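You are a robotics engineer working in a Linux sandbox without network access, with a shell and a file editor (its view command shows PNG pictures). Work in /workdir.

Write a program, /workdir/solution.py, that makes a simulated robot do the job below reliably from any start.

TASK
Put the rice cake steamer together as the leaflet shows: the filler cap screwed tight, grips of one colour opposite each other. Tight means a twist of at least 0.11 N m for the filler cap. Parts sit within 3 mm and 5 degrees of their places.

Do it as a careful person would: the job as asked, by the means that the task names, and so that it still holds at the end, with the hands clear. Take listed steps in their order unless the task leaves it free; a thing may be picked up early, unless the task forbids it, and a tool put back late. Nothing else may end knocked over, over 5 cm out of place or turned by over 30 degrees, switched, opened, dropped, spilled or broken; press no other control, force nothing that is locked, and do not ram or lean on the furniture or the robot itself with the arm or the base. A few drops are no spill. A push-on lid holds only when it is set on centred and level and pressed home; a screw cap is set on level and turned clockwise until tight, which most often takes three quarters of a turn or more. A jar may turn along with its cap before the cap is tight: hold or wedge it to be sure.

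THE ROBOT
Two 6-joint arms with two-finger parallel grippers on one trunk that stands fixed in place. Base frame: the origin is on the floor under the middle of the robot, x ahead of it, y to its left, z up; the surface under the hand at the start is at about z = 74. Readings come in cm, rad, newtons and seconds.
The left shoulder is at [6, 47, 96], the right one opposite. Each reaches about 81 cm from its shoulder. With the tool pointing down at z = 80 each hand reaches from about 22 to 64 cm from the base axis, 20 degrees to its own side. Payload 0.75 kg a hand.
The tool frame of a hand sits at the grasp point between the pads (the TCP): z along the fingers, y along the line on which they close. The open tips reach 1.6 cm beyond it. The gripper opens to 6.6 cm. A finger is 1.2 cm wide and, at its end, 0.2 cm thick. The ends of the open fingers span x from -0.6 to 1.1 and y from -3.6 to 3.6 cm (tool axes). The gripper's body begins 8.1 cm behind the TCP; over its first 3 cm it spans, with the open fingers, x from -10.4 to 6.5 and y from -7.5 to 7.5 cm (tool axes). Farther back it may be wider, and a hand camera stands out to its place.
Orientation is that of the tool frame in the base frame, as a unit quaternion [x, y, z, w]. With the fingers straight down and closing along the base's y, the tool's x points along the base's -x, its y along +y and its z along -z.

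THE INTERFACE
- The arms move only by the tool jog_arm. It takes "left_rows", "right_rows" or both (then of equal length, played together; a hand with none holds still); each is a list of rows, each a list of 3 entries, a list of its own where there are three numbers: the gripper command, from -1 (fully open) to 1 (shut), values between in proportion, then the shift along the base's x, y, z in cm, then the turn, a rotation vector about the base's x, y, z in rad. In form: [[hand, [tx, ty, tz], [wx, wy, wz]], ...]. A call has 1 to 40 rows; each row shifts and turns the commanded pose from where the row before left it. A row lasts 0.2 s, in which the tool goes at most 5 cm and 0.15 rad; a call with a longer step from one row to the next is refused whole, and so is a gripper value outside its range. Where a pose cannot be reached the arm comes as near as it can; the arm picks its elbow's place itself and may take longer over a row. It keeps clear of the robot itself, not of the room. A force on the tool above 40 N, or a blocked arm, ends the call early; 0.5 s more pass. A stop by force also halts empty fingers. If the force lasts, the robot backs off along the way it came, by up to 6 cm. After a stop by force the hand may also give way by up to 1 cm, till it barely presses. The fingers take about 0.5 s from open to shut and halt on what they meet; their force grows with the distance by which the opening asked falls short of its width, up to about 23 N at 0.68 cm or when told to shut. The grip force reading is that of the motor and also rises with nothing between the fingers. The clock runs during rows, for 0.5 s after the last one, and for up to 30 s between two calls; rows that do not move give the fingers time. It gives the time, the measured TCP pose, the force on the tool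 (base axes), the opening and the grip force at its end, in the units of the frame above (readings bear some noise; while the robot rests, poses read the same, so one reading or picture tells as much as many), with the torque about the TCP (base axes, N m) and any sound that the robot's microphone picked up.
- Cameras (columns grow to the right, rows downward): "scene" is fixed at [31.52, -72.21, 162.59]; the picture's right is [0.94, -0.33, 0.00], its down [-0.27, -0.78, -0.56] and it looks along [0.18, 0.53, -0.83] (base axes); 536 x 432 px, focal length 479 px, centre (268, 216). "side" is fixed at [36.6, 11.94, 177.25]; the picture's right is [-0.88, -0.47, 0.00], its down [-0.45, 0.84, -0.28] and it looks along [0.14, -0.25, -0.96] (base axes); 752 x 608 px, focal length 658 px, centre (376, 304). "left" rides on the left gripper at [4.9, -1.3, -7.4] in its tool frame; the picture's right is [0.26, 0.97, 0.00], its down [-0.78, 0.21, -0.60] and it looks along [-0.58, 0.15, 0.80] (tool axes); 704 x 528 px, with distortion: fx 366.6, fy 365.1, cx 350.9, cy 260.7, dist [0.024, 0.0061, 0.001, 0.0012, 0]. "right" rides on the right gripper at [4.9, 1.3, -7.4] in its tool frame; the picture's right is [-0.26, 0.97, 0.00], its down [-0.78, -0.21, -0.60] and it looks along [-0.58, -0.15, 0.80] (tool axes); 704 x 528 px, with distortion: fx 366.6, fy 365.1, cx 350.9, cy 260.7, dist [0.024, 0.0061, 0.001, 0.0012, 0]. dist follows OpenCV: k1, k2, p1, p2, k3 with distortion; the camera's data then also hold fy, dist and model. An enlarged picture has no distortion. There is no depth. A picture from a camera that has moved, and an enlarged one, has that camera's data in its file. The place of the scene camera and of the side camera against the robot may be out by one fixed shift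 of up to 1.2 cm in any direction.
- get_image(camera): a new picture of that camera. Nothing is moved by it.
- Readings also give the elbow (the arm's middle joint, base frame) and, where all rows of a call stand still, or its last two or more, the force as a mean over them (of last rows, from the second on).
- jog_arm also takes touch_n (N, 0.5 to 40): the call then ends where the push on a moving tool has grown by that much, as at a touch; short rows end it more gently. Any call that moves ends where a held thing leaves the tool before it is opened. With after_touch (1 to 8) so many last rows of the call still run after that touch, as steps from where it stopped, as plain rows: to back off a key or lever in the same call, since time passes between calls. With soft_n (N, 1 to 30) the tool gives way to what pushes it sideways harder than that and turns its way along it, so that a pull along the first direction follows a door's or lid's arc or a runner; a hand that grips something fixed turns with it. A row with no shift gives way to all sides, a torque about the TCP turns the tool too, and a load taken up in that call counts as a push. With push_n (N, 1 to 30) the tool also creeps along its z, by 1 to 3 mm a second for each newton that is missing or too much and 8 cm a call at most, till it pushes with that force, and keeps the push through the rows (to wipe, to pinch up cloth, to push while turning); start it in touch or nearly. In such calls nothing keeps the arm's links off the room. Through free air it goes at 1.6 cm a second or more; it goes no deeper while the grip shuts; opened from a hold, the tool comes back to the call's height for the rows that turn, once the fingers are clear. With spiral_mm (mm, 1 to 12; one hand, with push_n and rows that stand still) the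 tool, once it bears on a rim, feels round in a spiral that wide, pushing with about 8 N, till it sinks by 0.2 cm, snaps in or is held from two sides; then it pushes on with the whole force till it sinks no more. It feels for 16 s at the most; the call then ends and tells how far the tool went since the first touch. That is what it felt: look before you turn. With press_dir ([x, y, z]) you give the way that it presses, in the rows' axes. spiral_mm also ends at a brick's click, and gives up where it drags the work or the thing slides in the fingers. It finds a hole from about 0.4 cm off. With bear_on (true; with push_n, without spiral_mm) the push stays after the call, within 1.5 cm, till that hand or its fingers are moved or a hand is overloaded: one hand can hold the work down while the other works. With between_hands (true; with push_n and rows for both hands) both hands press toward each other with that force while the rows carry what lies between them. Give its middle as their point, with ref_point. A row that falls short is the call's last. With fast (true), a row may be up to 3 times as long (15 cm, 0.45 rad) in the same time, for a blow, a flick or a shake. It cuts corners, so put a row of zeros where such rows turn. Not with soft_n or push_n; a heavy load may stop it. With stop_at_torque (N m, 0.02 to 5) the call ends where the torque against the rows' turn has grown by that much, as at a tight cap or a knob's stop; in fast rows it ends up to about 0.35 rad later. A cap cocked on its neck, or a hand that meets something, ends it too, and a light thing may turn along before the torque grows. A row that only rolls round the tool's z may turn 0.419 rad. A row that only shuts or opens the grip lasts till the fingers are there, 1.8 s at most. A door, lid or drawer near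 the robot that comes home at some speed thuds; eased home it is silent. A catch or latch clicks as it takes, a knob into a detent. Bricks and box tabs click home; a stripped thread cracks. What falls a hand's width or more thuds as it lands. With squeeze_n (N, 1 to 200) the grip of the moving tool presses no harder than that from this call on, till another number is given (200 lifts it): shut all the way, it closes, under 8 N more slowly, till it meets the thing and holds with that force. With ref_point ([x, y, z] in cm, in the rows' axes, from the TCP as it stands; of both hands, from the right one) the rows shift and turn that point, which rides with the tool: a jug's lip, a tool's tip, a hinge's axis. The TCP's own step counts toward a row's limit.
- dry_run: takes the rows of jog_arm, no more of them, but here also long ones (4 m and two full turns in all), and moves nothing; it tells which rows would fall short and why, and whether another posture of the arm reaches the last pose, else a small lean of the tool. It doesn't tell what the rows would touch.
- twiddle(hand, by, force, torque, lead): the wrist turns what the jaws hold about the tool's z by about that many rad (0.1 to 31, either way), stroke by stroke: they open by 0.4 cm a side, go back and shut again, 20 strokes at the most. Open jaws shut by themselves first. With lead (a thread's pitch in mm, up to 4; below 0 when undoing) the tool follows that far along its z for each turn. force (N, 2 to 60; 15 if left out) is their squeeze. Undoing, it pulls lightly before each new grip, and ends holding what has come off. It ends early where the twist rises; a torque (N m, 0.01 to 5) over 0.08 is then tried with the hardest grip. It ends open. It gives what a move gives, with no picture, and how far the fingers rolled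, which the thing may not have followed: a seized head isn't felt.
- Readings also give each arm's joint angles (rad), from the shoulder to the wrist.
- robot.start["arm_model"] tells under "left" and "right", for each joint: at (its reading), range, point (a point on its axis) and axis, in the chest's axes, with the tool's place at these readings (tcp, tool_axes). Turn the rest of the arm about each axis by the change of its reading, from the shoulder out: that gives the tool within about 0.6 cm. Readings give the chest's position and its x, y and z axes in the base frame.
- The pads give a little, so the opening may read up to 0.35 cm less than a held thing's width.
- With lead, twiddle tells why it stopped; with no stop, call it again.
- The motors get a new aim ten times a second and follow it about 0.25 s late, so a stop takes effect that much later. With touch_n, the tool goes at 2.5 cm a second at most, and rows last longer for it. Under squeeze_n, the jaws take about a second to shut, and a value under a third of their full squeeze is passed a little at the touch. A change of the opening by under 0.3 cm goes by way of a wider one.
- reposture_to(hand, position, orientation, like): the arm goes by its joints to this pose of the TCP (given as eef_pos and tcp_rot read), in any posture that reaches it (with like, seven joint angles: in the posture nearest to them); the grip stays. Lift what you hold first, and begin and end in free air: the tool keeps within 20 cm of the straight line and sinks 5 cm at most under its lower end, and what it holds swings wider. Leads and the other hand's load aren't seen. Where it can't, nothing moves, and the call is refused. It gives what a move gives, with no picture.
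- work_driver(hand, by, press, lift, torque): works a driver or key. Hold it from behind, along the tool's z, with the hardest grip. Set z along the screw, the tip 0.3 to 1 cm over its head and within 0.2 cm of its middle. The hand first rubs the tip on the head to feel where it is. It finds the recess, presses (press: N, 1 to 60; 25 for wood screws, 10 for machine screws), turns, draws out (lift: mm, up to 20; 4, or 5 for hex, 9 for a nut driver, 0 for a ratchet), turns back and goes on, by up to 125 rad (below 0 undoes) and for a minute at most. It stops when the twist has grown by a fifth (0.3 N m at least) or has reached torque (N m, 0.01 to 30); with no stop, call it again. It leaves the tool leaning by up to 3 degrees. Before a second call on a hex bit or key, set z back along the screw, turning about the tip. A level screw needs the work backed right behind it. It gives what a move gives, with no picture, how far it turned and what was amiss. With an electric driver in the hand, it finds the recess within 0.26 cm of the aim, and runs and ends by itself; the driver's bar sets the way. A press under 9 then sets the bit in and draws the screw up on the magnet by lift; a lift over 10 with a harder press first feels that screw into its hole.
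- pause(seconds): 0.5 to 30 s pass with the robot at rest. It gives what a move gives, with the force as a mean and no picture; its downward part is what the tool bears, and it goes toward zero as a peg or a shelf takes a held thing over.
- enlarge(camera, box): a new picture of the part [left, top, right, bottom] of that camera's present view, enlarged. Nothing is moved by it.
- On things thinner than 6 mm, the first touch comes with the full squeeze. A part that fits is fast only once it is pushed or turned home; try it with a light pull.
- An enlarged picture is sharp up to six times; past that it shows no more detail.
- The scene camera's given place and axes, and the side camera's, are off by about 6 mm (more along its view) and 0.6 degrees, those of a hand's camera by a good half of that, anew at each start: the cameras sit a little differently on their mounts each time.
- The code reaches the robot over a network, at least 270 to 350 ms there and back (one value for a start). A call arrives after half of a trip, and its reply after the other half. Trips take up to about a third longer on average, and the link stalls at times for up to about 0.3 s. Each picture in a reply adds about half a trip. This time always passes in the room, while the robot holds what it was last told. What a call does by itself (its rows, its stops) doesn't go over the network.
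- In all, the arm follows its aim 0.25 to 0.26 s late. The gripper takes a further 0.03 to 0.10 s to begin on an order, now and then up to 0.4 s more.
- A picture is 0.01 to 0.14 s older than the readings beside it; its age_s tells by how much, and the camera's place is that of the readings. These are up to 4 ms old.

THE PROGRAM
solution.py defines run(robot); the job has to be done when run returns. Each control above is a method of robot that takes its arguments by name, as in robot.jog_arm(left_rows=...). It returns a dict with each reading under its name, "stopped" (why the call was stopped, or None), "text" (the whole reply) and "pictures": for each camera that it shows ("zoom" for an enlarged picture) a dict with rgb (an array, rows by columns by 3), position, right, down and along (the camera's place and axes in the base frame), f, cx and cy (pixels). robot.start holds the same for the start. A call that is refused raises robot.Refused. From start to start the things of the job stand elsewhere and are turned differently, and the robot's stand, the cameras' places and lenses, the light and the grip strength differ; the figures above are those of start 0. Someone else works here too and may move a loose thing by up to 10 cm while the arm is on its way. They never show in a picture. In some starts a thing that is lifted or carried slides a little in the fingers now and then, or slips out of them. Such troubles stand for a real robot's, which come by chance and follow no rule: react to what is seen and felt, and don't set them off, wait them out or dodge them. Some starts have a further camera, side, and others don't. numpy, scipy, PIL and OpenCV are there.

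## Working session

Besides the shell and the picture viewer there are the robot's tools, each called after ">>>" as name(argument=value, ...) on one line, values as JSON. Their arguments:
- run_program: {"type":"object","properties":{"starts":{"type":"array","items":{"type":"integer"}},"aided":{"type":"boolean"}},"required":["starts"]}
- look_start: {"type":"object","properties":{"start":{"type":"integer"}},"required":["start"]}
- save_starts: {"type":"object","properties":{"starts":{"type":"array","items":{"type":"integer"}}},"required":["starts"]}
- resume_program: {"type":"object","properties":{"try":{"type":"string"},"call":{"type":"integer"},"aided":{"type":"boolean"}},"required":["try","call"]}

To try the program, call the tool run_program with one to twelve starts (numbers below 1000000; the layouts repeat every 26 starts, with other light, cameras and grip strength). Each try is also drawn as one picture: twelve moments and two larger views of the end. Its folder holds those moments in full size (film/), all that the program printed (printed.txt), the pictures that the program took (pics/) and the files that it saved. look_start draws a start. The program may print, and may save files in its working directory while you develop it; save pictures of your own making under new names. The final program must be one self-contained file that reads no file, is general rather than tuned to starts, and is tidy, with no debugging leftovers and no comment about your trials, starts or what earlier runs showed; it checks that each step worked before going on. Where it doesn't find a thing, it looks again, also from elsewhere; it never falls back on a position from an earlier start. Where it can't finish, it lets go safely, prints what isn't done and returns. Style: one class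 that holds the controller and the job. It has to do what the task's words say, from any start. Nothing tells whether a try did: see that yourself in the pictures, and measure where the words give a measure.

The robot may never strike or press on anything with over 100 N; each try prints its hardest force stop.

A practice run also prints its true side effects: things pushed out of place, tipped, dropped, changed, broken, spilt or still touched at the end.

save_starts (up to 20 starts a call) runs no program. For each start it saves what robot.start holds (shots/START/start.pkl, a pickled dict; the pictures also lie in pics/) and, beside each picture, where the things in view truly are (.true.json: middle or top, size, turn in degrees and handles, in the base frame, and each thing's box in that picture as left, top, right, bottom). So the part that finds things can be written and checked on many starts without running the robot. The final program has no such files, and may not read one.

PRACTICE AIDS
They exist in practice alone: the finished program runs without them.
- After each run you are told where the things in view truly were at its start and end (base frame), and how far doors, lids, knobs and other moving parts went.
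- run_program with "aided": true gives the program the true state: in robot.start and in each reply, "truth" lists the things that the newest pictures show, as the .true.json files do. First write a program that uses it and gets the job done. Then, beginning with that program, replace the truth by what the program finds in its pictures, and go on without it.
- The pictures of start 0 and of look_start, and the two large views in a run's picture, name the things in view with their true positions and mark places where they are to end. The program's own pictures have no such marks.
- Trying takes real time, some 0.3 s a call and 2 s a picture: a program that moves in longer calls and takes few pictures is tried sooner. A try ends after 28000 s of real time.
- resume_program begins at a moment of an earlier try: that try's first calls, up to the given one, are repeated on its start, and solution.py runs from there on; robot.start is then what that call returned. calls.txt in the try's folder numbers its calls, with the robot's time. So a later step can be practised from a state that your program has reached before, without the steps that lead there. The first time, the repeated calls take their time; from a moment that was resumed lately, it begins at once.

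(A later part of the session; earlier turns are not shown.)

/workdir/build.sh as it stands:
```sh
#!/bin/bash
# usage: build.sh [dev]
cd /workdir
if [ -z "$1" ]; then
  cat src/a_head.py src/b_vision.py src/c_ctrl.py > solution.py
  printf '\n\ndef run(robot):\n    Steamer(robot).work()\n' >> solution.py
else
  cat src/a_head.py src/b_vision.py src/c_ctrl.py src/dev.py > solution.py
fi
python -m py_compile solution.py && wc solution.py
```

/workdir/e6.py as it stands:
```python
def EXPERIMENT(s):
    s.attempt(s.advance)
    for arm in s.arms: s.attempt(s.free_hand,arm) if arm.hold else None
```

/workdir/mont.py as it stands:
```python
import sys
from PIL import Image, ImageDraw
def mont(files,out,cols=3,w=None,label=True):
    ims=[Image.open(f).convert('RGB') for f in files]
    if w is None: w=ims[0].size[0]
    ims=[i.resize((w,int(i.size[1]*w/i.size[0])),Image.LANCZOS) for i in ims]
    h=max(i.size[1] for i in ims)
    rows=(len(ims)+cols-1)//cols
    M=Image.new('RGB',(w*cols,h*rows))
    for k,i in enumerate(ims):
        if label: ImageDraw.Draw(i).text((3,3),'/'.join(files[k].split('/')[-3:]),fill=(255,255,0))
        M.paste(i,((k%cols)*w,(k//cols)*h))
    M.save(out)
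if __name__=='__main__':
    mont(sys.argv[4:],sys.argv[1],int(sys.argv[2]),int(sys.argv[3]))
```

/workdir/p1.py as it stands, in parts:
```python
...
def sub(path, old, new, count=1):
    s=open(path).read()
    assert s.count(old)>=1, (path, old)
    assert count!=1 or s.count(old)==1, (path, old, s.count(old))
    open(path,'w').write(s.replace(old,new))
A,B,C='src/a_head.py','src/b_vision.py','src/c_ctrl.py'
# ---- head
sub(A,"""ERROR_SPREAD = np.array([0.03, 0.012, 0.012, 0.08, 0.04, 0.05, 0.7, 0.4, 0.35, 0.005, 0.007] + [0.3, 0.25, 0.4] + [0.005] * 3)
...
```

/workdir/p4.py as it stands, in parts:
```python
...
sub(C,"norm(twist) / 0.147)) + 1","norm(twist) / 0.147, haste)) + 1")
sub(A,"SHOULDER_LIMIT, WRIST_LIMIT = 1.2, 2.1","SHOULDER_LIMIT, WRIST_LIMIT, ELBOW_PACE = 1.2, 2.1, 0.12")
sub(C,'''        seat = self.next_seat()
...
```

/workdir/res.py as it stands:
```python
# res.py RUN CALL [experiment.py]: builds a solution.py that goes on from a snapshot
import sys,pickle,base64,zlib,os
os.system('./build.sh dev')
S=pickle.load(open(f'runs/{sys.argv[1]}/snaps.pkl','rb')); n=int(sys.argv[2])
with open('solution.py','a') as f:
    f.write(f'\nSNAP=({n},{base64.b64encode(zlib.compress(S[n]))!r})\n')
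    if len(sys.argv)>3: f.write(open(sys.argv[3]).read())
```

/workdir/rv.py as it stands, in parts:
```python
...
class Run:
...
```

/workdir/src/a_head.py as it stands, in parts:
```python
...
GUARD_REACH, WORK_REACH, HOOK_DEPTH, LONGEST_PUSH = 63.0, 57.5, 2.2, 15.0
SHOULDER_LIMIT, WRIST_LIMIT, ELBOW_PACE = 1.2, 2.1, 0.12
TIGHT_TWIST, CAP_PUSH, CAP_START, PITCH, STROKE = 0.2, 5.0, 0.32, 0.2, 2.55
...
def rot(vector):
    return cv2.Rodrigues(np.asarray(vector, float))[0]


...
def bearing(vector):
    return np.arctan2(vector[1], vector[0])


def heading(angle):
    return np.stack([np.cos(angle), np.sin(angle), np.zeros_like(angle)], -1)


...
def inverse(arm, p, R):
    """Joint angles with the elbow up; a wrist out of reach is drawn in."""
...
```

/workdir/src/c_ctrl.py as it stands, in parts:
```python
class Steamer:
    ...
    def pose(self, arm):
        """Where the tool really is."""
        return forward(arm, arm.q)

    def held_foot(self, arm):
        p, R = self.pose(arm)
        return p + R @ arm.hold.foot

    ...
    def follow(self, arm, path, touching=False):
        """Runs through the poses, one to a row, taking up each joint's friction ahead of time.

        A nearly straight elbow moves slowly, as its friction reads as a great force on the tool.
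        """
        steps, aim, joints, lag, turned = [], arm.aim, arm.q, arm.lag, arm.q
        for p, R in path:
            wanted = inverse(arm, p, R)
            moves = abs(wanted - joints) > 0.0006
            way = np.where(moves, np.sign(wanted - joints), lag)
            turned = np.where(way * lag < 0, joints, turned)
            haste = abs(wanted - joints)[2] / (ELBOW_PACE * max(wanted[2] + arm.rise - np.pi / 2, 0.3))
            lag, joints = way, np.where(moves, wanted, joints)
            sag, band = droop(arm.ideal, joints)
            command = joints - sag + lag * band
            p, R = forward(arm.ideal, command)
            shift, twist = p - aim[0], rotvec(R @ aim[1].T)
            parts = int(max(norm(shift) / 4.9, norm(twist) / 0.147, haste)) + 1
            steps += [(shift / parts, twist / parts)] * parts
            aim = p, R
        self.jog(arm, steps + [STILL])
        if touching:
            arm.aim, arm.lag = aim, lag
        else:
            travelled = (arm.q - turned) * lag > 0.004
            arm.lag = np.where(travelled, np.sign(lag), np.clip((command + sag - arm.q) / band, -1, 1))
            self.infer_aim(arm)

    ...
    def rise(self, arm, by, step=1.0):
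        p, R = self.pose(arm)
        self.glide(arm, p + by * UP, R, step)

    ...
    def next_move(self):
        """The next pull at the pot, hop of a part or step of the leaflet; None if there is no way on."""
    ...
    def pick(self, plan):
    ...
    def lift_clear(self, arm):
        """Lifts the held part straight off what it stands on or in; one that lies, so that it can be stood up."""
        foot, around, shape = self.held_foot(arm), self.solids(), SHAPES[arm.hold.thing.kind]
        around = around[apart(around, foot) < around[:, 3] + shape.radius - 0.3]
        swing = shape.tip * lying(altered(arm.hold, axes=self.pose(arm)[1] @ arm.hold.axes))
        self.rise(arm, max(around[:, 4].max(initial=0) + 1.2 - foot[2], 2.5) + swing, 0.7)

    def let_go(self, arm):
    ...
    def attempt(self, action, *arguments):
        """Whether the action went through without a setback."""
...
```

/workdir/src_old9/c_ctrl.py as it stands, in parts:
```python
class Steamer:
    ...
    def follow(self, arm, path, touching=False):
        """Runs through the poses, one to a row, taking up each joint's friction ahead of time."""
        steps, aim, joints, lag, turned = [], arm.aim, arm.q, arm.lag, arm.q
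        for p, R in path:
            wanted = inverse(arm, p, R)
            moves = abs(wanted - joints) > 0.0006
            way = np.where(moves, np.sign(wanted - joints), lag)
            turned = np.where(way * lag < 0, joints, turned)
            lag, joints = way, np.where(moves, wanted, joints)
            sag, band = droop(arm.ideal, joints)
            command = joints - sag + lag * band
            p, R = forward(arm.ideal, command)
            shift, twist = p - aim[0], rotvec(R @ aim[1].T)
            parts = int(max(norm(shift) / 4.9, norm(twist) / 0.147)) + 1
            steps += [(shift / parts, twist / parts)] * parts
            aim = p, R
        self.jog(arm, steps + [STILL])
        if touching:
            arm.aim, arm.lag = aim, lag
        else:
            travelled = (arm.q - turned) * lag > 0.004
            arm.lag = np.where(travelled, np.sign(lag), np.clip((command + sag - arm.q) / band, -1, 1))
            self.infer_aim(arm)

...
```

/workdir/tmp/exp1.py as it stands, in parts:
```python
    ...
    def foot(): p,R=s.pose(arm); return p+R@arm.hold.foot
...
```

```bash
cd /workdir; cat > g5.py <<'E'
exec(open('/workdir/rv.py').read().split("if __name__")[0])
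d,t0,t1=sys.argv[1],float(sys.argv[2]),float(sys.argv[3])
R=Run(d)
for r in R.D['trace']:
    if t0<r['t']<t1:
        a=Record(**R.D['ideal'][r['arm']]); q=r['q']; print(r['t'],r['arm'],r['who'],r['pose'][0],'q',q,'bend %.2f'%(q[2]+a.rise-np.pi/2),r['F'],[t for t in r['truth'] if 'lid' in t[0]])
        if len(sys.argv)>4 and r['who']=='follow':
            p,Rm=last
            for s in r['steps'][:9]:
                p=p+s[0]; Rm=rot(s[1])@Rm; q=inverse(a,p,Rm); print('      ',p,q,'bend %.2f'%(q[2]+a.rise-np.pi/2))
    last=r['aim']
E
python g5.py 025_start618 440 456 1; python g5.py 025_start616 438 448 1; ls runs/025_start618/film
```

```text
440.4 left steer [69.7  16.26 78.35] q [-0.39  1.13  0.81 -0.41  0.51  0.53] bend 0.62 [-4.6, 1.6, 2.6] [('steamer lid', [70.2, 16.0, 76.9], 0)]
441.9 left steer [69.71 16.37 77.96] q [-0.39  1.13  0.81 -0.42  0.5   0.53] bend 0.61 [-5.7, 2.9, 3.4] [('steamer lid', [70.2, 16.0, 76.9], 0)]
443.3 left set_fingers [69.73 16.4  77.93] q [-0.39  1.13  0.81 -0.41  0.5   0.52] bend 0.61 [-13.7, 5.4, 4.4] [('steamer lid', [70.2, 16.1, 76.9], 0)]
445.4 left follow [69.62 16.58 79.55] q [-0.39  1.1   0.81 -0.38  0.55  0.48] bend 0.62 [13.9, -6.1, -6.9] [('steamer lid', [70.1, 16.3, 78.5], 0)]
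       [70.77 16.34 82.31] [-0.39  1.06  0.82 -0.4   0.51  0.51] bend 0.62
       [70.73 16.35 82.93] [-0.39  1.05  0.82 -0.4   0.52  0.5 ] bend 0.62
       [70.69 16.37 83.55] [-0.39  1.04  0.82 -0.39  0.53  0.5 ] bend 0.63
       [70.66 16.39 84.17] [-0.39  1.03  0.83 -0.38  0.54  0.49] bend 0.63
       [70.64 16.39 84.48] [-0.39  1.02  0.83 -0.38  0.54  0.48] bend 0.63
       [70.64 16.39 84.48] [-0.39  1.02  0.83 -0.38  0.54  0.48] bend 0.63
447.8 left follow [67.96 16.62 78.77] q [-0.4   1.08  0.86 -0.37  0.59  0.48] bend 0.66 [-12.2, 5.5, -0.5] [('steamer lid', [68.3, 16.3, 77.7], 0)]
       [70.19 16.55 80.79] [-0.39  1.08  0.83 -0.4   0.52  0.51] bend 0.63
       [70.37 16.48 83.46] [-0.39  1.03  0.83 -0.38  0.55  0.49] bend 0.63
       [69.11 15.8  82.81] [-0.4   1.01  0.9  -0.42  0.52  0.54] bend 0.70
       [68.15 15.26 82.74] [-0.41  0.98  0.95 -0.45  0.49  0.57] bend 0.76
       [67.18 14.71 82.68] [-0.43  0.96  1.   -0.48  0.48  0.61] bend 0.81
       [65.25 13.62 82.55] [-0.45  0.92  1.09 -0.54  0.45  0.69] bend 0.89
       [63.32 12.53 82.44] [-0.47  0.88  1.17 -0.6   0.42  0.77] bend 0.97
       [61.39 11.43 82.33] [-0.5   0.85  1.23 -0.66  0.4   0.85] bend 1.04
       [59.46 10.34 82.24] [-0.52  0.82  1.29 -0.73  0.39  0.92] bend 1.10
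450.1 left follow [67.7  16.92 79.79] q [-0.39  1.05  0.87 -0.34  0.62  0.44] bend 0.67 [9.9, -3.9, -8.0] [('steamer lid', [68.1, 16.6, 78.7], 1)]
       [68.83 16.43 83.02] [-0.4   1.01  0.87 -0.36  0.6   0.47] bend 0.67
       [68.79 16.44 83.64] [-0.4   1.    0.87 -0.36  0.61  0.47] bend 0.67
       [68.77 16.45 84.28] [-0.4   0.99  0.87 -0.35  0.62  0.46] bend 0.67
       [68.73 16.47 84.9 ] [-0.4   0.98  0.87 -0.35  0.63  0.45] bend 0.67
       [68.71 16.48 85.19] [-0.4   0.97  0.87 -0.35  0.64  0.45] bend 0.67
       [68.71 16.48 85.19] [-0.4   0.97  0.87 -0.35  0.64  0.45] bend 0.67
455.3 left follow [37.42 -1.83 81.05] q [-0.87  0.69  1.59 -1.09  0.44  1.45] bend 1.39 [2.1, -2.3, 0.9] [('steamer lid', [37.6, -2.3, 80.0], 3)]
       [68.98 16.36 84.02] [-0.4   1.    0.85 -0.35  0.62  0.46] bend 0.65
       [67.79 15.76 83.39] [-0.41  0.97  0.92 -0.38  0.59  0.5 ] bend 0.72
       [65.97 14.65 83.27] [-0.43  0.93  1.01 -0.43  0.55  0.57] bend 0.82
       [64.15 13.54 83.16] [-0.45  0.89  1.1  -0.48  0.51  0.64] bend 0.90
       [62.34 12.43 83.05] [-0.48  0.86  1.17 -0.54  0.48  0.71] bend 0.97
       [60.53 11.32 82.96] [-0.5   0.83  1.23 -0.6   0.46  0.78] bend 1.04
       [58.71 10.2  82.88] [-0.53  0.8   1.29 -0.65  0.44  0.85] bend 1.09
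       [56.9   9.08 82.8 ] [-0.56  0.78  1.34 -0.71  0.42  0.93] bend 1.14
       [55.09  7.97 82.73] [-0.58  0.76  1.38 -0.77  0.41  1.  ] bend 1.19
438.6 right steer [55.7   0.49 77.95] q [ 0.78  1.16  0.66 -0.05  0.81  0.07] bend 0.46 [-8.1, -7.6, 3.3] [('steamer lid', [55.8, 0.7, 76.9], 0)]
439.8 right set_fingers [55.72  0.5  77.95] q [ 0.78  1.15  0.66 -0.04  0.81  0.06] bend 0.47 [-10.2, -8.1, 2.9] [('steamer lid', [55.8, 0.7, 76.9], 0)]
441.9 right follow [55.41  0.19 78.15] q [ 0.78  1.15  0.66 -0.03  0.84  0.06] bend 0.46 [18.3, 17.5, -10.1] [('steamer lid', [55.5, 0.4, 77.1], 1)]
       [56.    1.56 82.62] [ 0.78  1.09  0.66 -0.04  0.82  0.05] bend 0.47
       [55.97  1.53 83.24] [ 0.78  1.08  0.66 -0.04  0.83  0.05] bend 0.47
       [56.13  1.68 84.34] [ 0.78  1.07  0.65 -0.04  0.84  0.05] bend 0.46
       [56.1   1.64 84.96] [ 0.78  1.06  0.65 -0.04  0.85  0.05] bend 0.45
       [56.09  1.63 85.27] [ 0.78  1.05  0.65 -0.04  0.85  0.06] bend 0.45
       [56.09  1.63 85.27] [ 0.78  1.05  0.65 -0.04  0.85  0.06] bend 0.45
444.1 right follow [55.   -0.34 78.08] q [ 0.78  1.13  0.69 -0.04  0.86  0.07] bend 0.49 [4.6, 4.5, -1.7] [('steamer lid', [55.1, -0.2, 77.0], 1)]
       [55.35  0.8  79.68] [ 0.78  1.11  0.7  -0.04  0.8   0.06] bend 0.50
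       [55.14  0.58 81.65] [ 0.78  1.06  0.73 -0.04  0.82  0.06] bend 0.54
       [54.95  0.33 83.61] [ 0.78  1.02  0.75 -0.04  0.85  0.06] bend 0.56
       [54.96  0.32 86.22] [ 0.78  0.97  0.75 -0.04  0.87  0.06] bend 0.56
       [54.76  0.08 88.19] [ 0.78  0.94  0.76 -0.04  0.91  0.07] bend 0.56
       [54.54 -0.16 90.15] [ 0.78  0.91  0.75 -0.04  0.94  0.07] bend 0.56
       [54.33 -0.41 92.12] [ 0.78  0.88  0.74 -0.04  0.98  0.07] bend 0.54
       [54.12 -0.65 94.1 ] [ 0.78  0.85  0.72 -0.04  1.03  0.07] bend 0.52
       [54.01 -0.77 95.08] [ 0.78  0.84  0.7  -0.04  1.05  0.07] bend 0.51
446.2 right follow [54.76 -0.39 79.42] q [ 0.78  1.11  0.68 -0.03  0.9   0.06] bend 0.48 [8.2, 8.3, -6.9] [('steamer lid', [54.8, -0.2, 78.4], 0)]
       [55.27  0.84 82.79] [ 0.78  1.06  0.69 -0.04  0.86  0.07] bend 0.49
       [55.38  0.93 83.74] [ 0.78  1.05  0.68 -0.04  0.88  0.07] bend 0.48
       [55.35  0.9  84.36] [ 0.78  1.04  0.68 -0.04  0.89  0.07] bend 0.48
       [55.33  0.87 84.98] [ 0.78  1.03  0.67 -0.04  0.9   0.07] bend 0.48
       [55.32  0.85 85.29] [ 0.78  1.03  0.67 -0.04  0.91  0.07] bend 0.48
       [55.32  0.85 85.29] [ 0.78  1.03  0.67 -0.04  0.91  0.07] bend 0.48
00_0s.png
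01_39s.png
02_106s.png
03_139s.png
04_236s.png
05_340s.png
06_467s.png
07_639s.png
08_876s.png
09_1024s.png
10_1198s.png
11_1342s.png
```

```bash
cd /workdir; python - <<'E'
exec(open('/workdir/rv.py').read().split("if __name__")[0])
import mont
R=Run('025_start618'); f=sorted(glob.glob('runs/025_start618/film/*.png'))
mont.mont([R.files[62],R.files[64],f[4],f[5]],'tmp/m1.png',2,640)
E
```

```text
(no output)
```

View /workdir/tmp/m1.png

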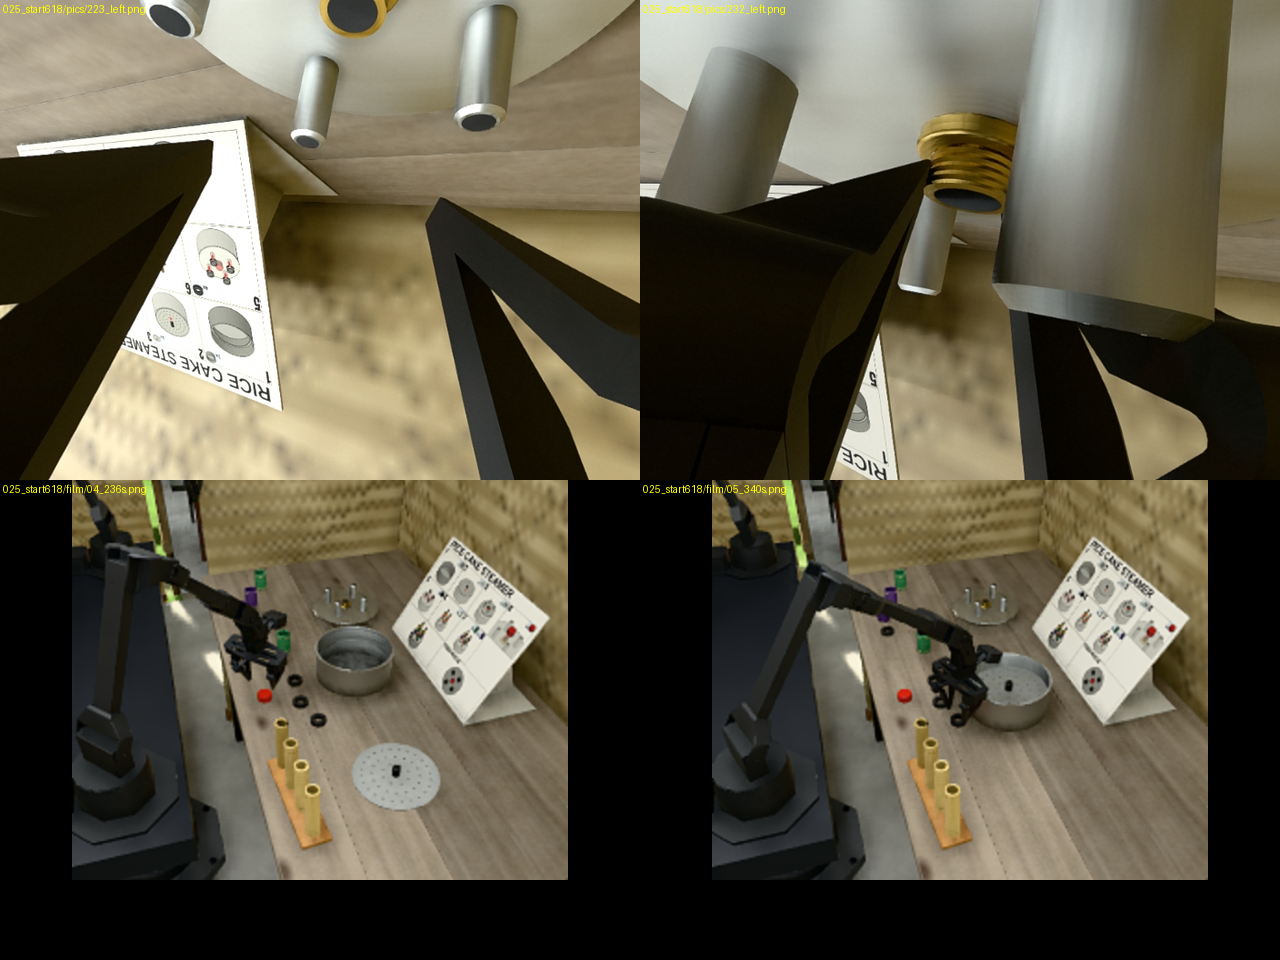

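```bash
cd /workdir; cat > p5.py <<'E'
exec(open('p1.py').read().split('# ---- head')[0])
sub(C,"(ELBOW_PACE * max(wanted[2] + arm.rise - np.pi / 2, 0.3))","(ELBOW_PACE * max(min(wanted[2], joints[2]) + straight, 0.35) ** 2)")
sub(C,"""        steps, aim, joints, lag, turned = [], arm.aim, arm.q, arm.lag, arm.q
""","""        steps, aim, joints, lag, turned = [], arm.aim, arm.q, arm.lag, arm.q
""")
sub(C,"""            haste = abs(wanted - joints)[2] / (ELBOW_PACE * max(min(wanted[2], joints[2]) + straight, 0.35) ** 2)
""","""            bend = max(min(wanted[2], joints[2]) + arm.rise - np.pi / 2, 0.35)
            haste = abs(wanted[2] - joints[2]) / (ELBOW_PACE * bend ** 2)
""")
sub(A,"1.2, 2.1, 0.12","1.2, 2.1, 0.1")
E
python p5.py; grep -e "-- call" runs/025_start618/log.txt | awk '$1<430' | tail -1; grep -e "-- call" runs/025_start616/log.txt | awk '$1<425' | tail -1
N=$(grep -e "-- call" runs/025_start618/log.txt | awk '$1<430' | tail -1 | awk '{print $4}'); python res.py 025_start618 $N e6.py
```

```text
424 -- call 188
416 -- call 186
  1916  12503 102046 solution.py
```

>>> resume_program(try="025_start618", call=188, aided=true)

```text
start 618: the program ran to its end; ended at 483 s after 31 calls; force stops 1, the hardest at 40 N; side effects: none; picture: runs/026_start618/film.png
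truly, at the start (base frame, cm): steamer pot middle [62.0, -14.6, 78.2], turned -178.0 degrees; splash guard middle [59.3, -49.5, 75.3], turned -178.0 degrees; steamer lid middle [70.2, 16.0, 76.9], turned -176.0 degrees; rubber seal middle [39.5, 11.9, 74.6], turned -20.0 degrees; bamboo tube middle [37.4, -40.9, 81.2], turned -86.0 degrees; woven grip middle [43.6, 26.7, 76.7], turned 51.0 degrees; rubber seal middle [46.9, -13.6, 74.6], turned 66.0 degrees; bamboo tube middle [37.8, -46.9, 81.2], turned -86.0 degrees; woven grip middle [47.5, 0.9, 76.7], turned 153.0 degrees; rubber seal middle [48.4, -29.3, 74.6], turned 175.0 degrees; bamboo tube middle [38.2, -52.9, 81.2], turned -86.0 degrees; woven grip middle [39.8, 19.2, 76.7], turned 162.0 degrees; rubber seal middle [46.1, -22.0, 74.6], turned -101.0 degrees; bamboo tube middle [38.7, -58.9, 81.2], turned -86.0 degrees; woven grip middle [48.5, 36.5, 76.7], turned 154.0 degrees; filler cap middle [66.1, -33.0, 74.9], turned -116.0 degrees
truly, at the end (base frame, cm): steamer pot middle [52.7, -33.7, 78.2], turned -178.0 degrees; splash guard middle [52.8, -33.8, 79.9], turned -156.0 degrees; steamer lid middle [37.4, -2.5, 76.9], turned 138.0 degrees; rubber seal middle [39.5, 11.9, 74.6], turned -20.0 degrees; bamboo tube middle [37.4, -40.9, 81.2], turned -86.0 degrees; woven grip middle [43.6, 26.7, 76.7], turned 51.0 degrees; rubber seal middle [46.9, -13.6, 74.6], turned 66.0 degrees; bamboo tube middle [37.8, -46.9, 81.2], turned -86.0 degrees; woven grip middle [60.4, -49.6, 76.7], turned 101.0 degrees; rubber seal middle [38.3, -25.7, 74.6], turned -173.0 degrees; bamboo tube middle [38.2, -52.9, 81.2], turned -86.0 degrees; woven grip middle [39.8, 19.2, 76.7], turned 162.0 degrees; rubber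 seal middle [46.1, -22.0, 74.6], turned -101.0 degrees; bamboo tube middle [38.7, -58.9, 81.2], turned -86.0 degrees; woven grip middle [48.5, 36.5, 76.7], turned 154.0 degrees; filler cap middle [38.2, -17.7, 74.9], turned -86.0 degrees
Setback: the left arm was stopped: stopped in row 5 (left hand): the force on the tool passed its limit at 40 N (the readings are from after the stop); the commanded pose is now the measured one
```

```bash
cd /workdir; cat runs/026_start618/log.txt | cut -c1-200; python res.py 025_start616 186 e6.py
```

```text
424 -- call 188
424 HOP left lid (70.18 16.04 74.00) > (37.26 -2.53 74.00) tilt 44 swing -12 -24 effort 9.2
434   #1 see confirm lid (70.20 15.97 74.00) chg (0.02 -0.07 0.00) err (-0.00 -0.03 0.00) lean 0.0/0.0 sh 0.67 n 90 sc 0.47 seen 0.49
437   #2 see confirm lid (70.19 15.96 74.00) chg (-0.01 -0.01 0.00) err (-0.01 -0.04 0.00) lean 0.0/0.0 sh 0.67 n 104 sc 0.63 seen 0.69
443   steer True from (0.01 0.00 0.75) to (-0.03 -0.02 -0.08) 3s rot 0.3 F [-4.8, 2.0, 2.6] 
446   #3 held pick lid (70.03 15.98 75.51) chg (0.10 -0.05 0.09) err (0.16 -0.02 0.01) lean 0.6/0.0 sh 0.60 n 30 
446   open 2.34
449   jog left STOP stopped in row 5 (left hand): the force on the tool passed its limit at 40 N (the readings roll 0.46 (68.18 16.48 78.70) F [-13.2, 4.5, -0.6] tau 0.03 open 2.34
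449 SETBACK RuntimeError('the left arm was stopped: stopped in row 5 (left hand): the force on the tool passed its limit at 40 N (the readings are from after the stop); the commanded pose is now the m
457   #4 held put_down lid (37.60 -2.28 76.80) chg (0.01 -0.00 0.02) err (-0.04 -0.01 0.09) lean 3.4/3.0 sh 0.67 n 32 
471   steer True from (0.09 -0.03 0.96) to (0.06 -0.08 0.19) 12s rot 1.5 F [-1.6, -1.9, 6.8] true (37.40 -2.60 74.00) tilt 0.0
478   #5 see put_down lid (37.35 -2.64 74.00) chg (0.10 -0.10 0.00) err (-0.05 -0.14 0.00) lean 0.0/0.0 sh 0.72 n 86 sc 0.61 seen 0.46
483 END real 64
  1916  12503 102046 solution.py
```

>>> resume_program(try="025_start616", call=186, aided=true)

```text
start 616: the program ran to its end; ended at 480 s after 34 calls; force stops 1, the hardest at 40 N; side effects: none; picture: runs/027_start616/film.png
truly, at the start (base frame, cm): steamer pot middle [59.9, 19.8, 78.2], turned -92.0 degrees; splash guard middle [68.8, -15.7, 75.3], turned -114.0 degrees; steamer lid middle [55.4, 41.3, 76.9], turned -179.0 degrees; rubber seal middle [34.3, 23.3, 74.6], turned -54.0 degrees; bamboo tube middle [41.5, -2.9, 81.2], turned -82.0 degrees; woven grip middle [70.2, 38.8, 76.7], turned 87.0 degrees; rubber seal middle [45.2, 20.8, 74.6], turned -64.0 degrees; bamboo tube middle [42.4, -8.8, 81.2], turned -82.0 degrees; woven grip middle [37.1, 56.1, 76.7], turned -57.0 degrees; rubber seal middle [37.8, 14.8, 74.6], turned 11.0 degrees; bamboo tube middle [43.3, -14.8, 81.2], turned -82.0 degrees; woven grip middle [49.3, 57.6, 76.7], turned -88.0 degrees; rubber seal middle [42.0, 4.6, 74.6], turned -86.0 degrees; bamboo tube middle [44.1, -20.7, 81.2], turned -82.0 degrees; woven grip middle [34.8, 67.1, 76.7], turned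 0.0 degrees; filler cap middle [33.5, -18.7, 74.9], turned 133.0 degrees
truly, at the end (base frame, cm): steamer pot middle [52.5, -36.2, 78.2], turned -97.0 degrees; splash guard middle [52.6, -36.2, 79.9], turned -164.0 degrees; steamer lid middle [59.6, -15.5, 76.9], turned 167.0 degrees; rubber seal middle [34.3, 23.3, 74.6], turned -54.0 degrees; bamboo tube middle [41.5, -2.9, 81.2], turned -82.0 degrees; woven grip middle [70.2, 38.8, 76.7], turned 87.0 degrees; rubber seal middle [45.2, 20.8, 74.6], turned -64.0 degrees; bamboo tube middle [42.4, -8.8, 81.2], turned -82.0 degrees; woven grip middle [37.1, 56.1, 76.7], turned -57.0 degrees; rubber seal middle [37.8, 14.8, 74.6], turned 11.0 degrees; bamboo tube middle [43.3, -14.8, 81.2], turned -82.0 degrees; woven grip middle [49.3, 57.6, 76.7], turned -88.0 degrees; rubber seal middle [42.0, 4.6, 74.6], turned -86.0 degrees; bamboo tube middle [44.1, -20.7, 81.2], turned -82.0 degrees; woven grip middle [34.8, 67.1, 76.7], turned 0.0 degrees; filler cap middle [33.5, -18.7, 74.9], turned 133.0 degrees
Setback: the right arm was stopped: stopped in row 5 (right hand): the force on the tool passed its limit at 40 N (the readings are from after the stop); the commanded pose is now the measured one
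```

```bash
cd /workdir; cat runs/027_start616/log.txt | cut -c1-200
```

```text
416 -- call 186
419   #1 see confirm pot (52.63 -36.21 74.00) chg (0.05 -0.05 0.00) err (0.13 -0.01 0.05) lean 0.0/0.0 sh 0.92 n 138 sc 0.90 seen 0.54
419 INSTALL right lid (55.92 0.70 74.00) > (52.59 -36.16 81.50) tilt 28 swing 0 0 effort 7.7
431   #2 see confirm lid (56.03 0.73 74.00) chg (0.10 0.03 0.00) err (0.23 0.03 0.00) lean 0.0/0.0 sh 0.82 n 135 sc 0.80 seen 0.69
435   #3 see confirm lid (56.04 0.77 74.00) chg (0.02 0.04 0.00) err (0.24 0.07 0.00) lean 0.0/0.0 sh 0.79 n 92 sc 0.72 seen 0.67
442   steer True from (0.26 0.11 1.46) to (-0.06 -0.08 -0.44) 4s rot 1.0 F [3.5, 3.7, 1.4] 
445   #4 held pick lid (56.24 0.87 74.99) chg (0.69 0.53 -0.52) err (0.25 0.04 -0.02) lean 4.6/0.0 sh 0.57 n 41 
445   open 2.35
448   jog right STOP stopped in row 5 (right hand): the force on the tool passed its limit at 40 N (the reading roll 0.07 (54.04 -1.02 79.05) F [-9.1, -9.5, -0.6] tau 0.02 open 2.35
448 SETBACK RuntimeError('the right arm was stopped: stopped in row 5 (right hand): the force on the tool passed its limit at 40 N (the readings are from after the stop); the commanded pose is now the
456   #5 held put_down lid (59.64 -15.78 76.90) chg (-0.23 -0.14 0.07) err (0.20 -0.01 0.09) lean 3.5/4.0 sh 0.71 n 56 
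470   steer True from (-0.06 0.07 0.81) to (0.05 -0.01 0.10) 12s rot 0.4 F [-4.6, -5.2, 7.6] true (59.60 -15.50 74.00) tilt 0.0
476   #6 see put_down lid (59.85 -15.52 74.00) chg (0.03 -0.03 0.00) err (0.25 -0.02 0.00) lean 0.0/0.0 sh 0.84 n 138 sc 0.81 seen 0.69
480 END real 66
```

```bash
cd /workdir; cat > p6.py <<'E'
exec(open('p1.py').read().split('# ---- head')[0])
sub(C,'''        """Runs through the poses, one to a row, taking up each joint's friction ahead of time.

        A nearly straight elbow moves slowly, as its friction reads as a great force on the tool.
        """
''','''        """Runs through the poses, one to a row, taking up each joint's friction ahead of time."""
''')
sub(C,"""            bend = max(min(wanted[2], joints[2]) + arm.rise - np.pi / 2, 0.35)
            haste = abs(wanted[2] - joints[2]) / (ELBOW_PACE * bend ** 2)
""","")
sub(C,"norm(twist) / 0.147, haste)) + 1","norm(twist) / 0.147)) + 1")
sub(A,"SHOULDER_LIMIT, WRIST_LIMIT, ELBOW_PACE = 1.2, 2.1, 0.1","SHOULDER_LIMIT, WRIST_LIMIT = 1.2, 2.1")
sub(C,"""        self.rise(arm, max(around[:, 4].max(initial=0) + 1.2 - foot[2], 2.5) + swing, 0.7)
""","""        height = max(around[:, 4].max(initial=0) + 1.2, foot[2] + 2.5) + swing
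        for _ in range(2):  # the arm first sags under the load
            if self.held_foot(arm)[2] < height - 0.6:
                self.rise(arm, height - self.held_foot(arm)[2], 0.7)
""")
E
python p6.py; diff src_old9/c_ctrl.py src/c_ctrl.py; cat > e7.py <<'E'
def EXPERIMENT(s):
    move=s.next_move(); s.pick(move); arm=move.arm
    s.rise(arm,4.0,0.7); s.log('high',V(s.held_foot(arm)),s.state[arm.name+'_contact_force'])
    for k in range(6):
        p,R=s.pose(arm)
        s.attempt(s.glide,arm,p-1.2*heading(bearing(p-arm.shoulder)),R,1.2)
        s.log('in',V(s.held_foot(arm)),'bend %.2f'%(arm.q[2]+arm.rise-np.pi/2),s.state[arm.name+'_contact_force'])
    s.attempt(s.put_down,move)
E
python res.py 025_start618 188 e7.py
```

```text
563,565c563,565
<         if thing.kind == seat.kind and not thing.seat and apart(thing.p, self.foot_of(seat)) < 2.5:
<             if self.inspect(self.right, thing, seat) and thing.kind == 'cap':
<                 self.set_seat(thing, None)  # only the twist tells whether it is tight
---
>         at_seat = thing.kind == seat.kind and not thing.seat and apart(thing.p, self.foot_of(seat)) < 2.5
>         if at_seat:
>             self.find_in_seat(thing, seat, 0.5)
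579a580,581
>         if thing.lost and at_seat:
>             self.find_in_seat(thing, seat, 0.3)  # it is nowhere else, so a fainter likeness will do
582a585,588
>     def find_in_seat(self, thing, seat, least):
>         if self.inspect(self.right, thing, seat, least) and thing.kind == 'cap':
>             self.set_seat(thing, None)  # only the twist tells whether it is tight
> 
658c664,667
<         self.rise(arm, max(around[:, 4].max(initial=0) + 1.2 - foot[2], 2.5) + swing, 0.7)
---
>         height = max(around[:, 4].max(initial=0) + 1.2, foot[2] + 2.5) + swing
>         for _ in range(2):  # the arm first sags under the load
>             if self.held_foot(arm)[2] < height - 0.6:
>                 self.rise(arm, height - self.held_foot(arm)[2], 0.7)
868c877
<     def inspect(self, arm, thing, seat):
---
>     def inspect(self, arm, thing, seat, least=0.5):
884c893
<             if pose.share > 0.5 and pose.sits:
---
>             if pose.share > least and pose.sits:
888c897
<             if pose.share > 0.5:
---
>             if pose.share > least:
  1914  12483 101936 solution.py
```

>>> resume_program(try="025_start618", call=188, aided=true)

```text
start 618: the program ran to its end; ended at 484 s after 34 calls; force stops 0; side effects: none; picture: runs/028_start618/film.png
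truly, at the start (base frame, cm): steamer pot middle [62.0, -14.6, 78.2], turned -178.0 degrees; splash guard middle [59.3, -49.5, 75.3], turned -178.0 degrees; steamer lid middle [70.2, 16.0, 76.9], turned -176.0 degrees; rubber seal middle [39.5, 11.9, 74.6], turned -20.0 degrees; bamboo tube middle [37.4, -40.9, 81.2], turned -86.0 degrees; woven grip middle [43.6, 26.7, 76.7], turned 51.0 degrees; rubber seal middle [46.9, -13.6, 74.6], turned 66.0 degrees; bamboo tube middle [37.8, -46.9, 81.2], turned -86.0 degrees; woven grip middle [47.5, 0.9, 76.7], turned 153.0 degrees; rubber seal middle [48.4, -29.3, 74.6], turned 175.0 degrees; bamboo tube middle [38.2, -52.9, 81.2], turned -86.0 degrees; woven grip middle [39.8, 19.2, 76.7], turned 162.0 degrees; rubber seal middle [46.1, -22.0, 74.6], turned -101.0 degrees; bamboo tube middle [38.7, -58.9, 81.2], turned -86.0 degrees; woven grip middle [48.5, 36.5, 76.7], turned 154.0 degrees; filler cap middle [66.1, -33.0, 74.9], turned -116.0 degrees
truly, at the end (base frame, cm): steamer pot middle [52.7, -33.7, 78.2], turned -178.0 degrees; splash guard middle [52.8, -33.8, 79.9], turned -156.0 degrees; steamer lid middle [37.4, -2.5, 76.9], turned 139.0 degrees; rubber seal middle [39.5, 11.9, 74.6], turned -20.0 degrees; bamboo tube middle [37.4, -40.9, 81.2], turned -86.0 degrees; woven grip middle [43.6, 26.7, 76.7], turned 51.0 degrees; rubber seal middle [46.9, -13.6, 74.6], turned 66.0 degrees; bamboo tube middle [37.8, -46.9, 81.2], turned -86.0 degrees; woven grip middle [60.4, -49.6, 76.7], turned 101.0 degrees; rubber seal middle [38.3, -25.7, 74.6], turned -173.0 degrees; bamboo tube middle [38.2, -52.9, 81.2], turned -86.0 degrees; woven grip middle [39.8, 19.2, 76.7], turned 162.0 degrees; rubber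 seal middle [46.1, -22.0, 74.6], turned -101.0 degrees; bamboo tube middle [38.7, -58.9, 81.2], turned -86.0 degrees; woven grip middle [48.5, 36.5, 76.7], turned 154.0 degrees; filler cap middle [38.2, -17.7, 74.9], turned -86.0 degrees
```

```bash
cd /workdir; cat runs/028_start618/log.txt | cut -c1-200
```

```text
424 HOP left lid (70.18 16.04 74.00) > (37.26 -2.53 74.00) tilt 44 swing -12 -24 effort 9.2
433   #1 see confirm lid (70.18 15.97 74.00) chg (0.00 -0.07 0.00) err (-0.02 -0.03 0.00) lean 0.0/0.0 sh 0.68 n 88 sc 0.48 seen 0.47
436   #2 see confirm lid (70.20 15.96 74.00) chg (0.02 -0.01 0.00) err (0.00 -0.04 0.00) lean 0.0/0.0 sh 0.62 n 94 sc 0.62 seen 0.69
446   steer True from (0.09 0.00 0.96) to (0.10 -0.05 -0.20) 8s rot 0.8 F [-9.5, 3.5, 3.7] 
451   #3 held pick lid (69.86 15.97 76.16) chg (0.17 -0.11 0.11) err (0.12 -0.00 0.06) lean 1.1/1.0 sh 0.64 n 30 
451   open 2.34
455 high (70.07 15.81 80.40) [-1.2, 0.5, -7.1]
456 in (69.04 16.42 80.38) bend 0.73 [17.2, -6.2, -6.7]
458 in (67.97 17.03 80.48) bend 0.84 [16.0, -6.1, -6.7]
459 in (67.00 17.47 80.51) bend 0.93 [13.6, -5.6, -6.2]
460 in (65.90 17.98 80.47) bend 1.01 [13.9, -4.8, -6.6]
462 in (64.73 18.51 80.58) bend 1.10 [12.8, -4.9, -6.6]
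463 in (63.57 19.00 80.53) bend 1.18 [11.8, -4.4, -6.8]
468   #4 held put_down lid (37.56 -2.46 76.86) chg (-0.01 0.01 -0.03) err (-0.01 -0.14 0.06) lean 0.7/2.0 sh 0.66 n 31 
476   steer True from (0.02 -0.01 0.87) to (0.07 -0.13 0.14) 6s rot 0.4 F [-4.4, 6.0, 8.6] true (37.40 -2.40 74.00) tilt 0.0
484   #5 see put_down lid (37.43 -2.67 74.00) chg (0.18 -0.14 0.00) err (0.03 -0.17 0.00) lean 0.0/0.0 sh 0.73 n 83 sc 0.64 seen 0.46
484 END real 56
```

```bash
cd /workdir; cat > g6.py <<'E'
exec(open('/workdir/rv.py').read().split("if __name__")[0])
d,t0,t1=sys.argv[1],float(sys.argv[2]),float(sys.argv[3])
R=Run(d)
for r in R.D['trace']:
    if t0<r['t']<t1:
        a=Record(**R.D['ideal'][r['arm']]); q=r['q']; print(r['t'],r['arm'],r['who'],'end',r['pose'][0],'q',q,'aim before',r['aim'][0],'lag before',r['lag'],r['F'])
        p,Rm=r['aim']
        for s in r['steps'][:8]:
            p=p+s[0]; Rm=rot(s[1])@Rm; q=inverse(a,p,Rm); print('      ',s[0],p,np.round(q,3).tolist())
E
python g6.py 025_start618 444 449; python g6.py 026_start618 444 450;  python g6.py 027_start616 443 449
```

```text
445.4 left follow end [69.62 16.58 79.55] q [-0.39  1.1   0.81 -0.38  0.55  0.48] aim before [70.28 16.48 78.85] lag before [ 1.  1. -1.  1. -1. -1.] [13.9, -6.1, -6.9]
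       [ 0.49 -0.14  3.46] [70.77 16.34 82.31] [-0.389, 1.065, 0.817, -0.403, 0.51, 0.51]
       [-0.04  0.02  0.62] [70.73 16.35 82.93] [-0.389, 1.052, 0.82, -0.397, 0.518, 0.503]
       [-0.04  0.02  0.62] [70.69 16.37 83.55] [-0.389, 1.04, 0.823, -0.39, 0.527, 0.496]
       [-0.04  0.02  0.62] [70.66 16.39 84.17] [-0.389, 1.028, 0.825, -0.384, 0.536, 0.489]
       [-0.02  0.01  0.31] [70.64 16.39 84.48] [-0.389, 1.022, 0.826, -0.381, 0.54, 0.485]
       [0. 0. 0.] [70.64 16.39 84.48] [-0.389, 1.022, 0.826, -0.381, 0.54, 0.485]
447.8 left follow end [67.96 16.62 78.77] q [-0.4   1.08  0.86 -0.37  0.59  0.48] aim before [68.77 16.45 81.37] lag before [0. 0. 0. 0. 0. 0.] [-12.2, 5.5, -0.5]
       [-0.09  0.07  1.94] [68.68 16.52 83.31] [-0.394, 1.002, 0.863, -0.356, 0.622, 0.467]
       [ 0.18 -0.07  2.67] [68.86 16.45 85.98] [-0.394, 0.965, 0.85, -0.341, 0.654, 0.448]
       [-1.26 -0.67 -0.65] [67.6  15.78 85.33] [-0.409, 0.939, 0.92, -0.364, 0.624, 0.482]
       [-0.97 -0.55 -0.07] [66.63 15.23 85.26] [-0.421, 0.914, 0.971, -0.384, 0.603, 0.51]
       [-0.97 -0.55 -0.07] [65.67 14.68 85.2 ] [-0.432, 0.891, 1.019, -0.405, 0.585, 0.538]
       [-1.93 -1.09 -0.12] [63.74 13.59 85.07] [-0.457, 0.849, 1.103, -0.445, 0.553, 0.594]
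       [-1.93 -1.09 -0.11] [61.81 12.5  84.96] [-0.482, 0.813, 1.177, -0.487, 0.528, 0.65]
       [-1.93 -1.1  -0.1 ] [59.88 11.4  84.85] [-0.508, 0.781, 1.241, -0.528, 0.507, 0.705]
446.0 left follow end [69.52 16.37 79.45] q [-0.39  1.1   0.82 -0.4   0.53  0.51] aim before [70.18 16.4  78.78] lag before [ 1.  1. -1. -1. -1.  1.] [10.9, -4.9, -8.2]
       [ 0.58 -0.2   3.61] [70.75 16.2  82.39] [-0.39, 1.064, 0.817, -0.409, 0.507, 0.523]
       [-0.04  0.02  0.62] [70.72 16.21 83.  ] [-0.39, 1.052, 0.82, -0.402, 0.515, 0.516]
       [-0.04  0.02  0.62] [70.68 16.23 83.62] [-0.39, 1.04, 0.823, -0.396, 0.524, 0.509]
       [-0.04  0.02  0.62] [70.64 16.25 84.24] [-0.39, 1.028, 0.825, -0.389, 0.533, 0.501]
       [-0.02  0.01  0.31] [70.63 16.26 84.55] [-0.39, 1.022, 0.826, -0.386, 0.538, 0.497]
       [0. 0. 0.] [70.63 16.26 84.55] [-0.39, 1.022, 0.826, -0.386, 0.538, 0.497]
448.6 left follow end [68.18 16.48 78.7 ] q [-0.4   1.09  0.84 -0.35  0.59  0.46] aim before [68.99 16.32 81.32] lag before [0. 0. 0. 0. 0. 0.] [-13.2, 4.5, -0.6]
       [-0.09  0.03  1.96] [68.9  16.34 83.28] [-0.399, 1.013, 0.844, -0.333, 0.622, 0.444]
       [ 0.19 -0.07  2.67] [69.09 16.27 85.95] [-0.399, 0.976, 0.831, -0.318, 0.654, 0.426]
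       [-0.64 -0.35 -0.32] [68.45 15.92 85.63] [-0.407, 0.961, 0.869, -0.33, 0.637, 0.443]
       [-0.64 -0.35 -0.32] [67.8  15.56 85.3 ] [-0.414, 0.948, 0.904, -0.342, 0.621, 0.46]
       [-0.64 -0.36 -0.04] [67.16 15.2  85.26] [-0.422, 0.93, 0.941, -0.356, 0.605, 0.479]
       [-0.64 -0.36 -0.04] [66.52 14.84 85.21] [-0.43, 0.914, 0.975, -0.37, 0.59, 0.498]
       [-0.64 -0.36 -0.04] [65.88 14.48 85.17] [-0.438, 0.898, 1.008, -0.384, 0.576, 0.517]
       [-0.96 -0.54 -0.06] [64.91 13.94 85.1 ] [-0.45, 0.876, 1.054, -0.406, 0.557, 0.547]
443.2 right set_fingers end [55.66  0.49 77.52] q [ 0.79  1.17  0.65 -0.06  0.81  0.08] aim before [55.54  1.57 79.72] lag before [ 0.61  0.07  1.    0.85 -1.   -0.12] [1.8, 2.2, 2.9]
       [0. 0. 0.] [55.54  1.57 79.72] [0.788, 1.13, 0.666, -0.06, 0.794, 0.082]
445.2 right follow end [55.28  0.14 79.  ] q [ 0.79  1.13  0.66 -0.06  0.87  0.08] aim before [55.54  1.57 79.72] lag before [ 0.61  0.07  1.    0.85 -1.   -0.12] [-1.3, -0.9, -7.3]
       [0.17 0.15 2.35] [55.72  1.72 82.07] [0.788, 1.098, 0.656, -0.062, 0.823, 0.084]
       [-0.03 -0.04  0.6 ] [55.69  1.68 82.66] [0.788, 1.087, 0.657, -0.062, 0.834, 0.084]
       [-0.03 -0.04  0.6 ] [55.66  1.64 83.26] [0.788, 1.077, 0.657, -0.062, 0.845, 0.084]
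       [0.23 0.22 1.29] [55.89  1.85 84.55] [0.788, 1.067, 0.639, -0.062, 0.856, 0.08]
       [-0.01 -0.02  0.31] [55.87  1.84 84.87] [0.788, 1.063, 0.637, -0.062, 0.862, 0.08]
       [0. 0. 0.] [55.87  1.84 84.87] [0.788, 1.063, 0.637, -0.062, 0.862, 0.08]
448.5 right follow end [54.04 -1.02 79.05] q [ 0.79  1.11  0.68 -0.06  0.96  0.07] aim before [54.16 -0.08 81.73] lag before [0. 0. 0. 0. 0. 0.] [-9.1, -9.5, -0.6]
       [-0.37 -0.41  0.37] [53.79 -0.49 82.1 ] [0.787, 1.051, 0.702, -0.06, 0.966, 0.071]
       [-0.24 -0.26  1.96] [53.55 -0.75 84.06] [0.787, 1.007, 0.724, -0.06, 0.99, 0.071]
       [-0.26 -0.24  1.96] [53.29 -1.   86.01] [0.787, 0.966, 0.736, -0.059, 1.018, 0.069]
       [-0.02 -0.05  2.6 ] [53.28 -1.05 88.62] [0.787, 0.928, 0.727, -0.059, 1.049, 0.069]
       [-0.24 -0.28  1.96] [53.04 -1.32 90.58] [0.787, 0.897, 0.722, -0.059, 1.086, 0.068]
       [-0.25 -0.27  1.96] [52.79 -1.59 92.54] [0.787, 0.87, 0.708, -0.058, 1.128, 0.068]
       [-0.12 -0.14  0.98] [52.67 -1.72 93.52] [0.787, 0.858, 0.697, -0.058, 1.15, 0.068]
       [-0.12 -0.14  0.98] [52.55 -1.86 94.51] [0.787, 0.847, 0.684, -0.058, 1.174, 0.067]
```

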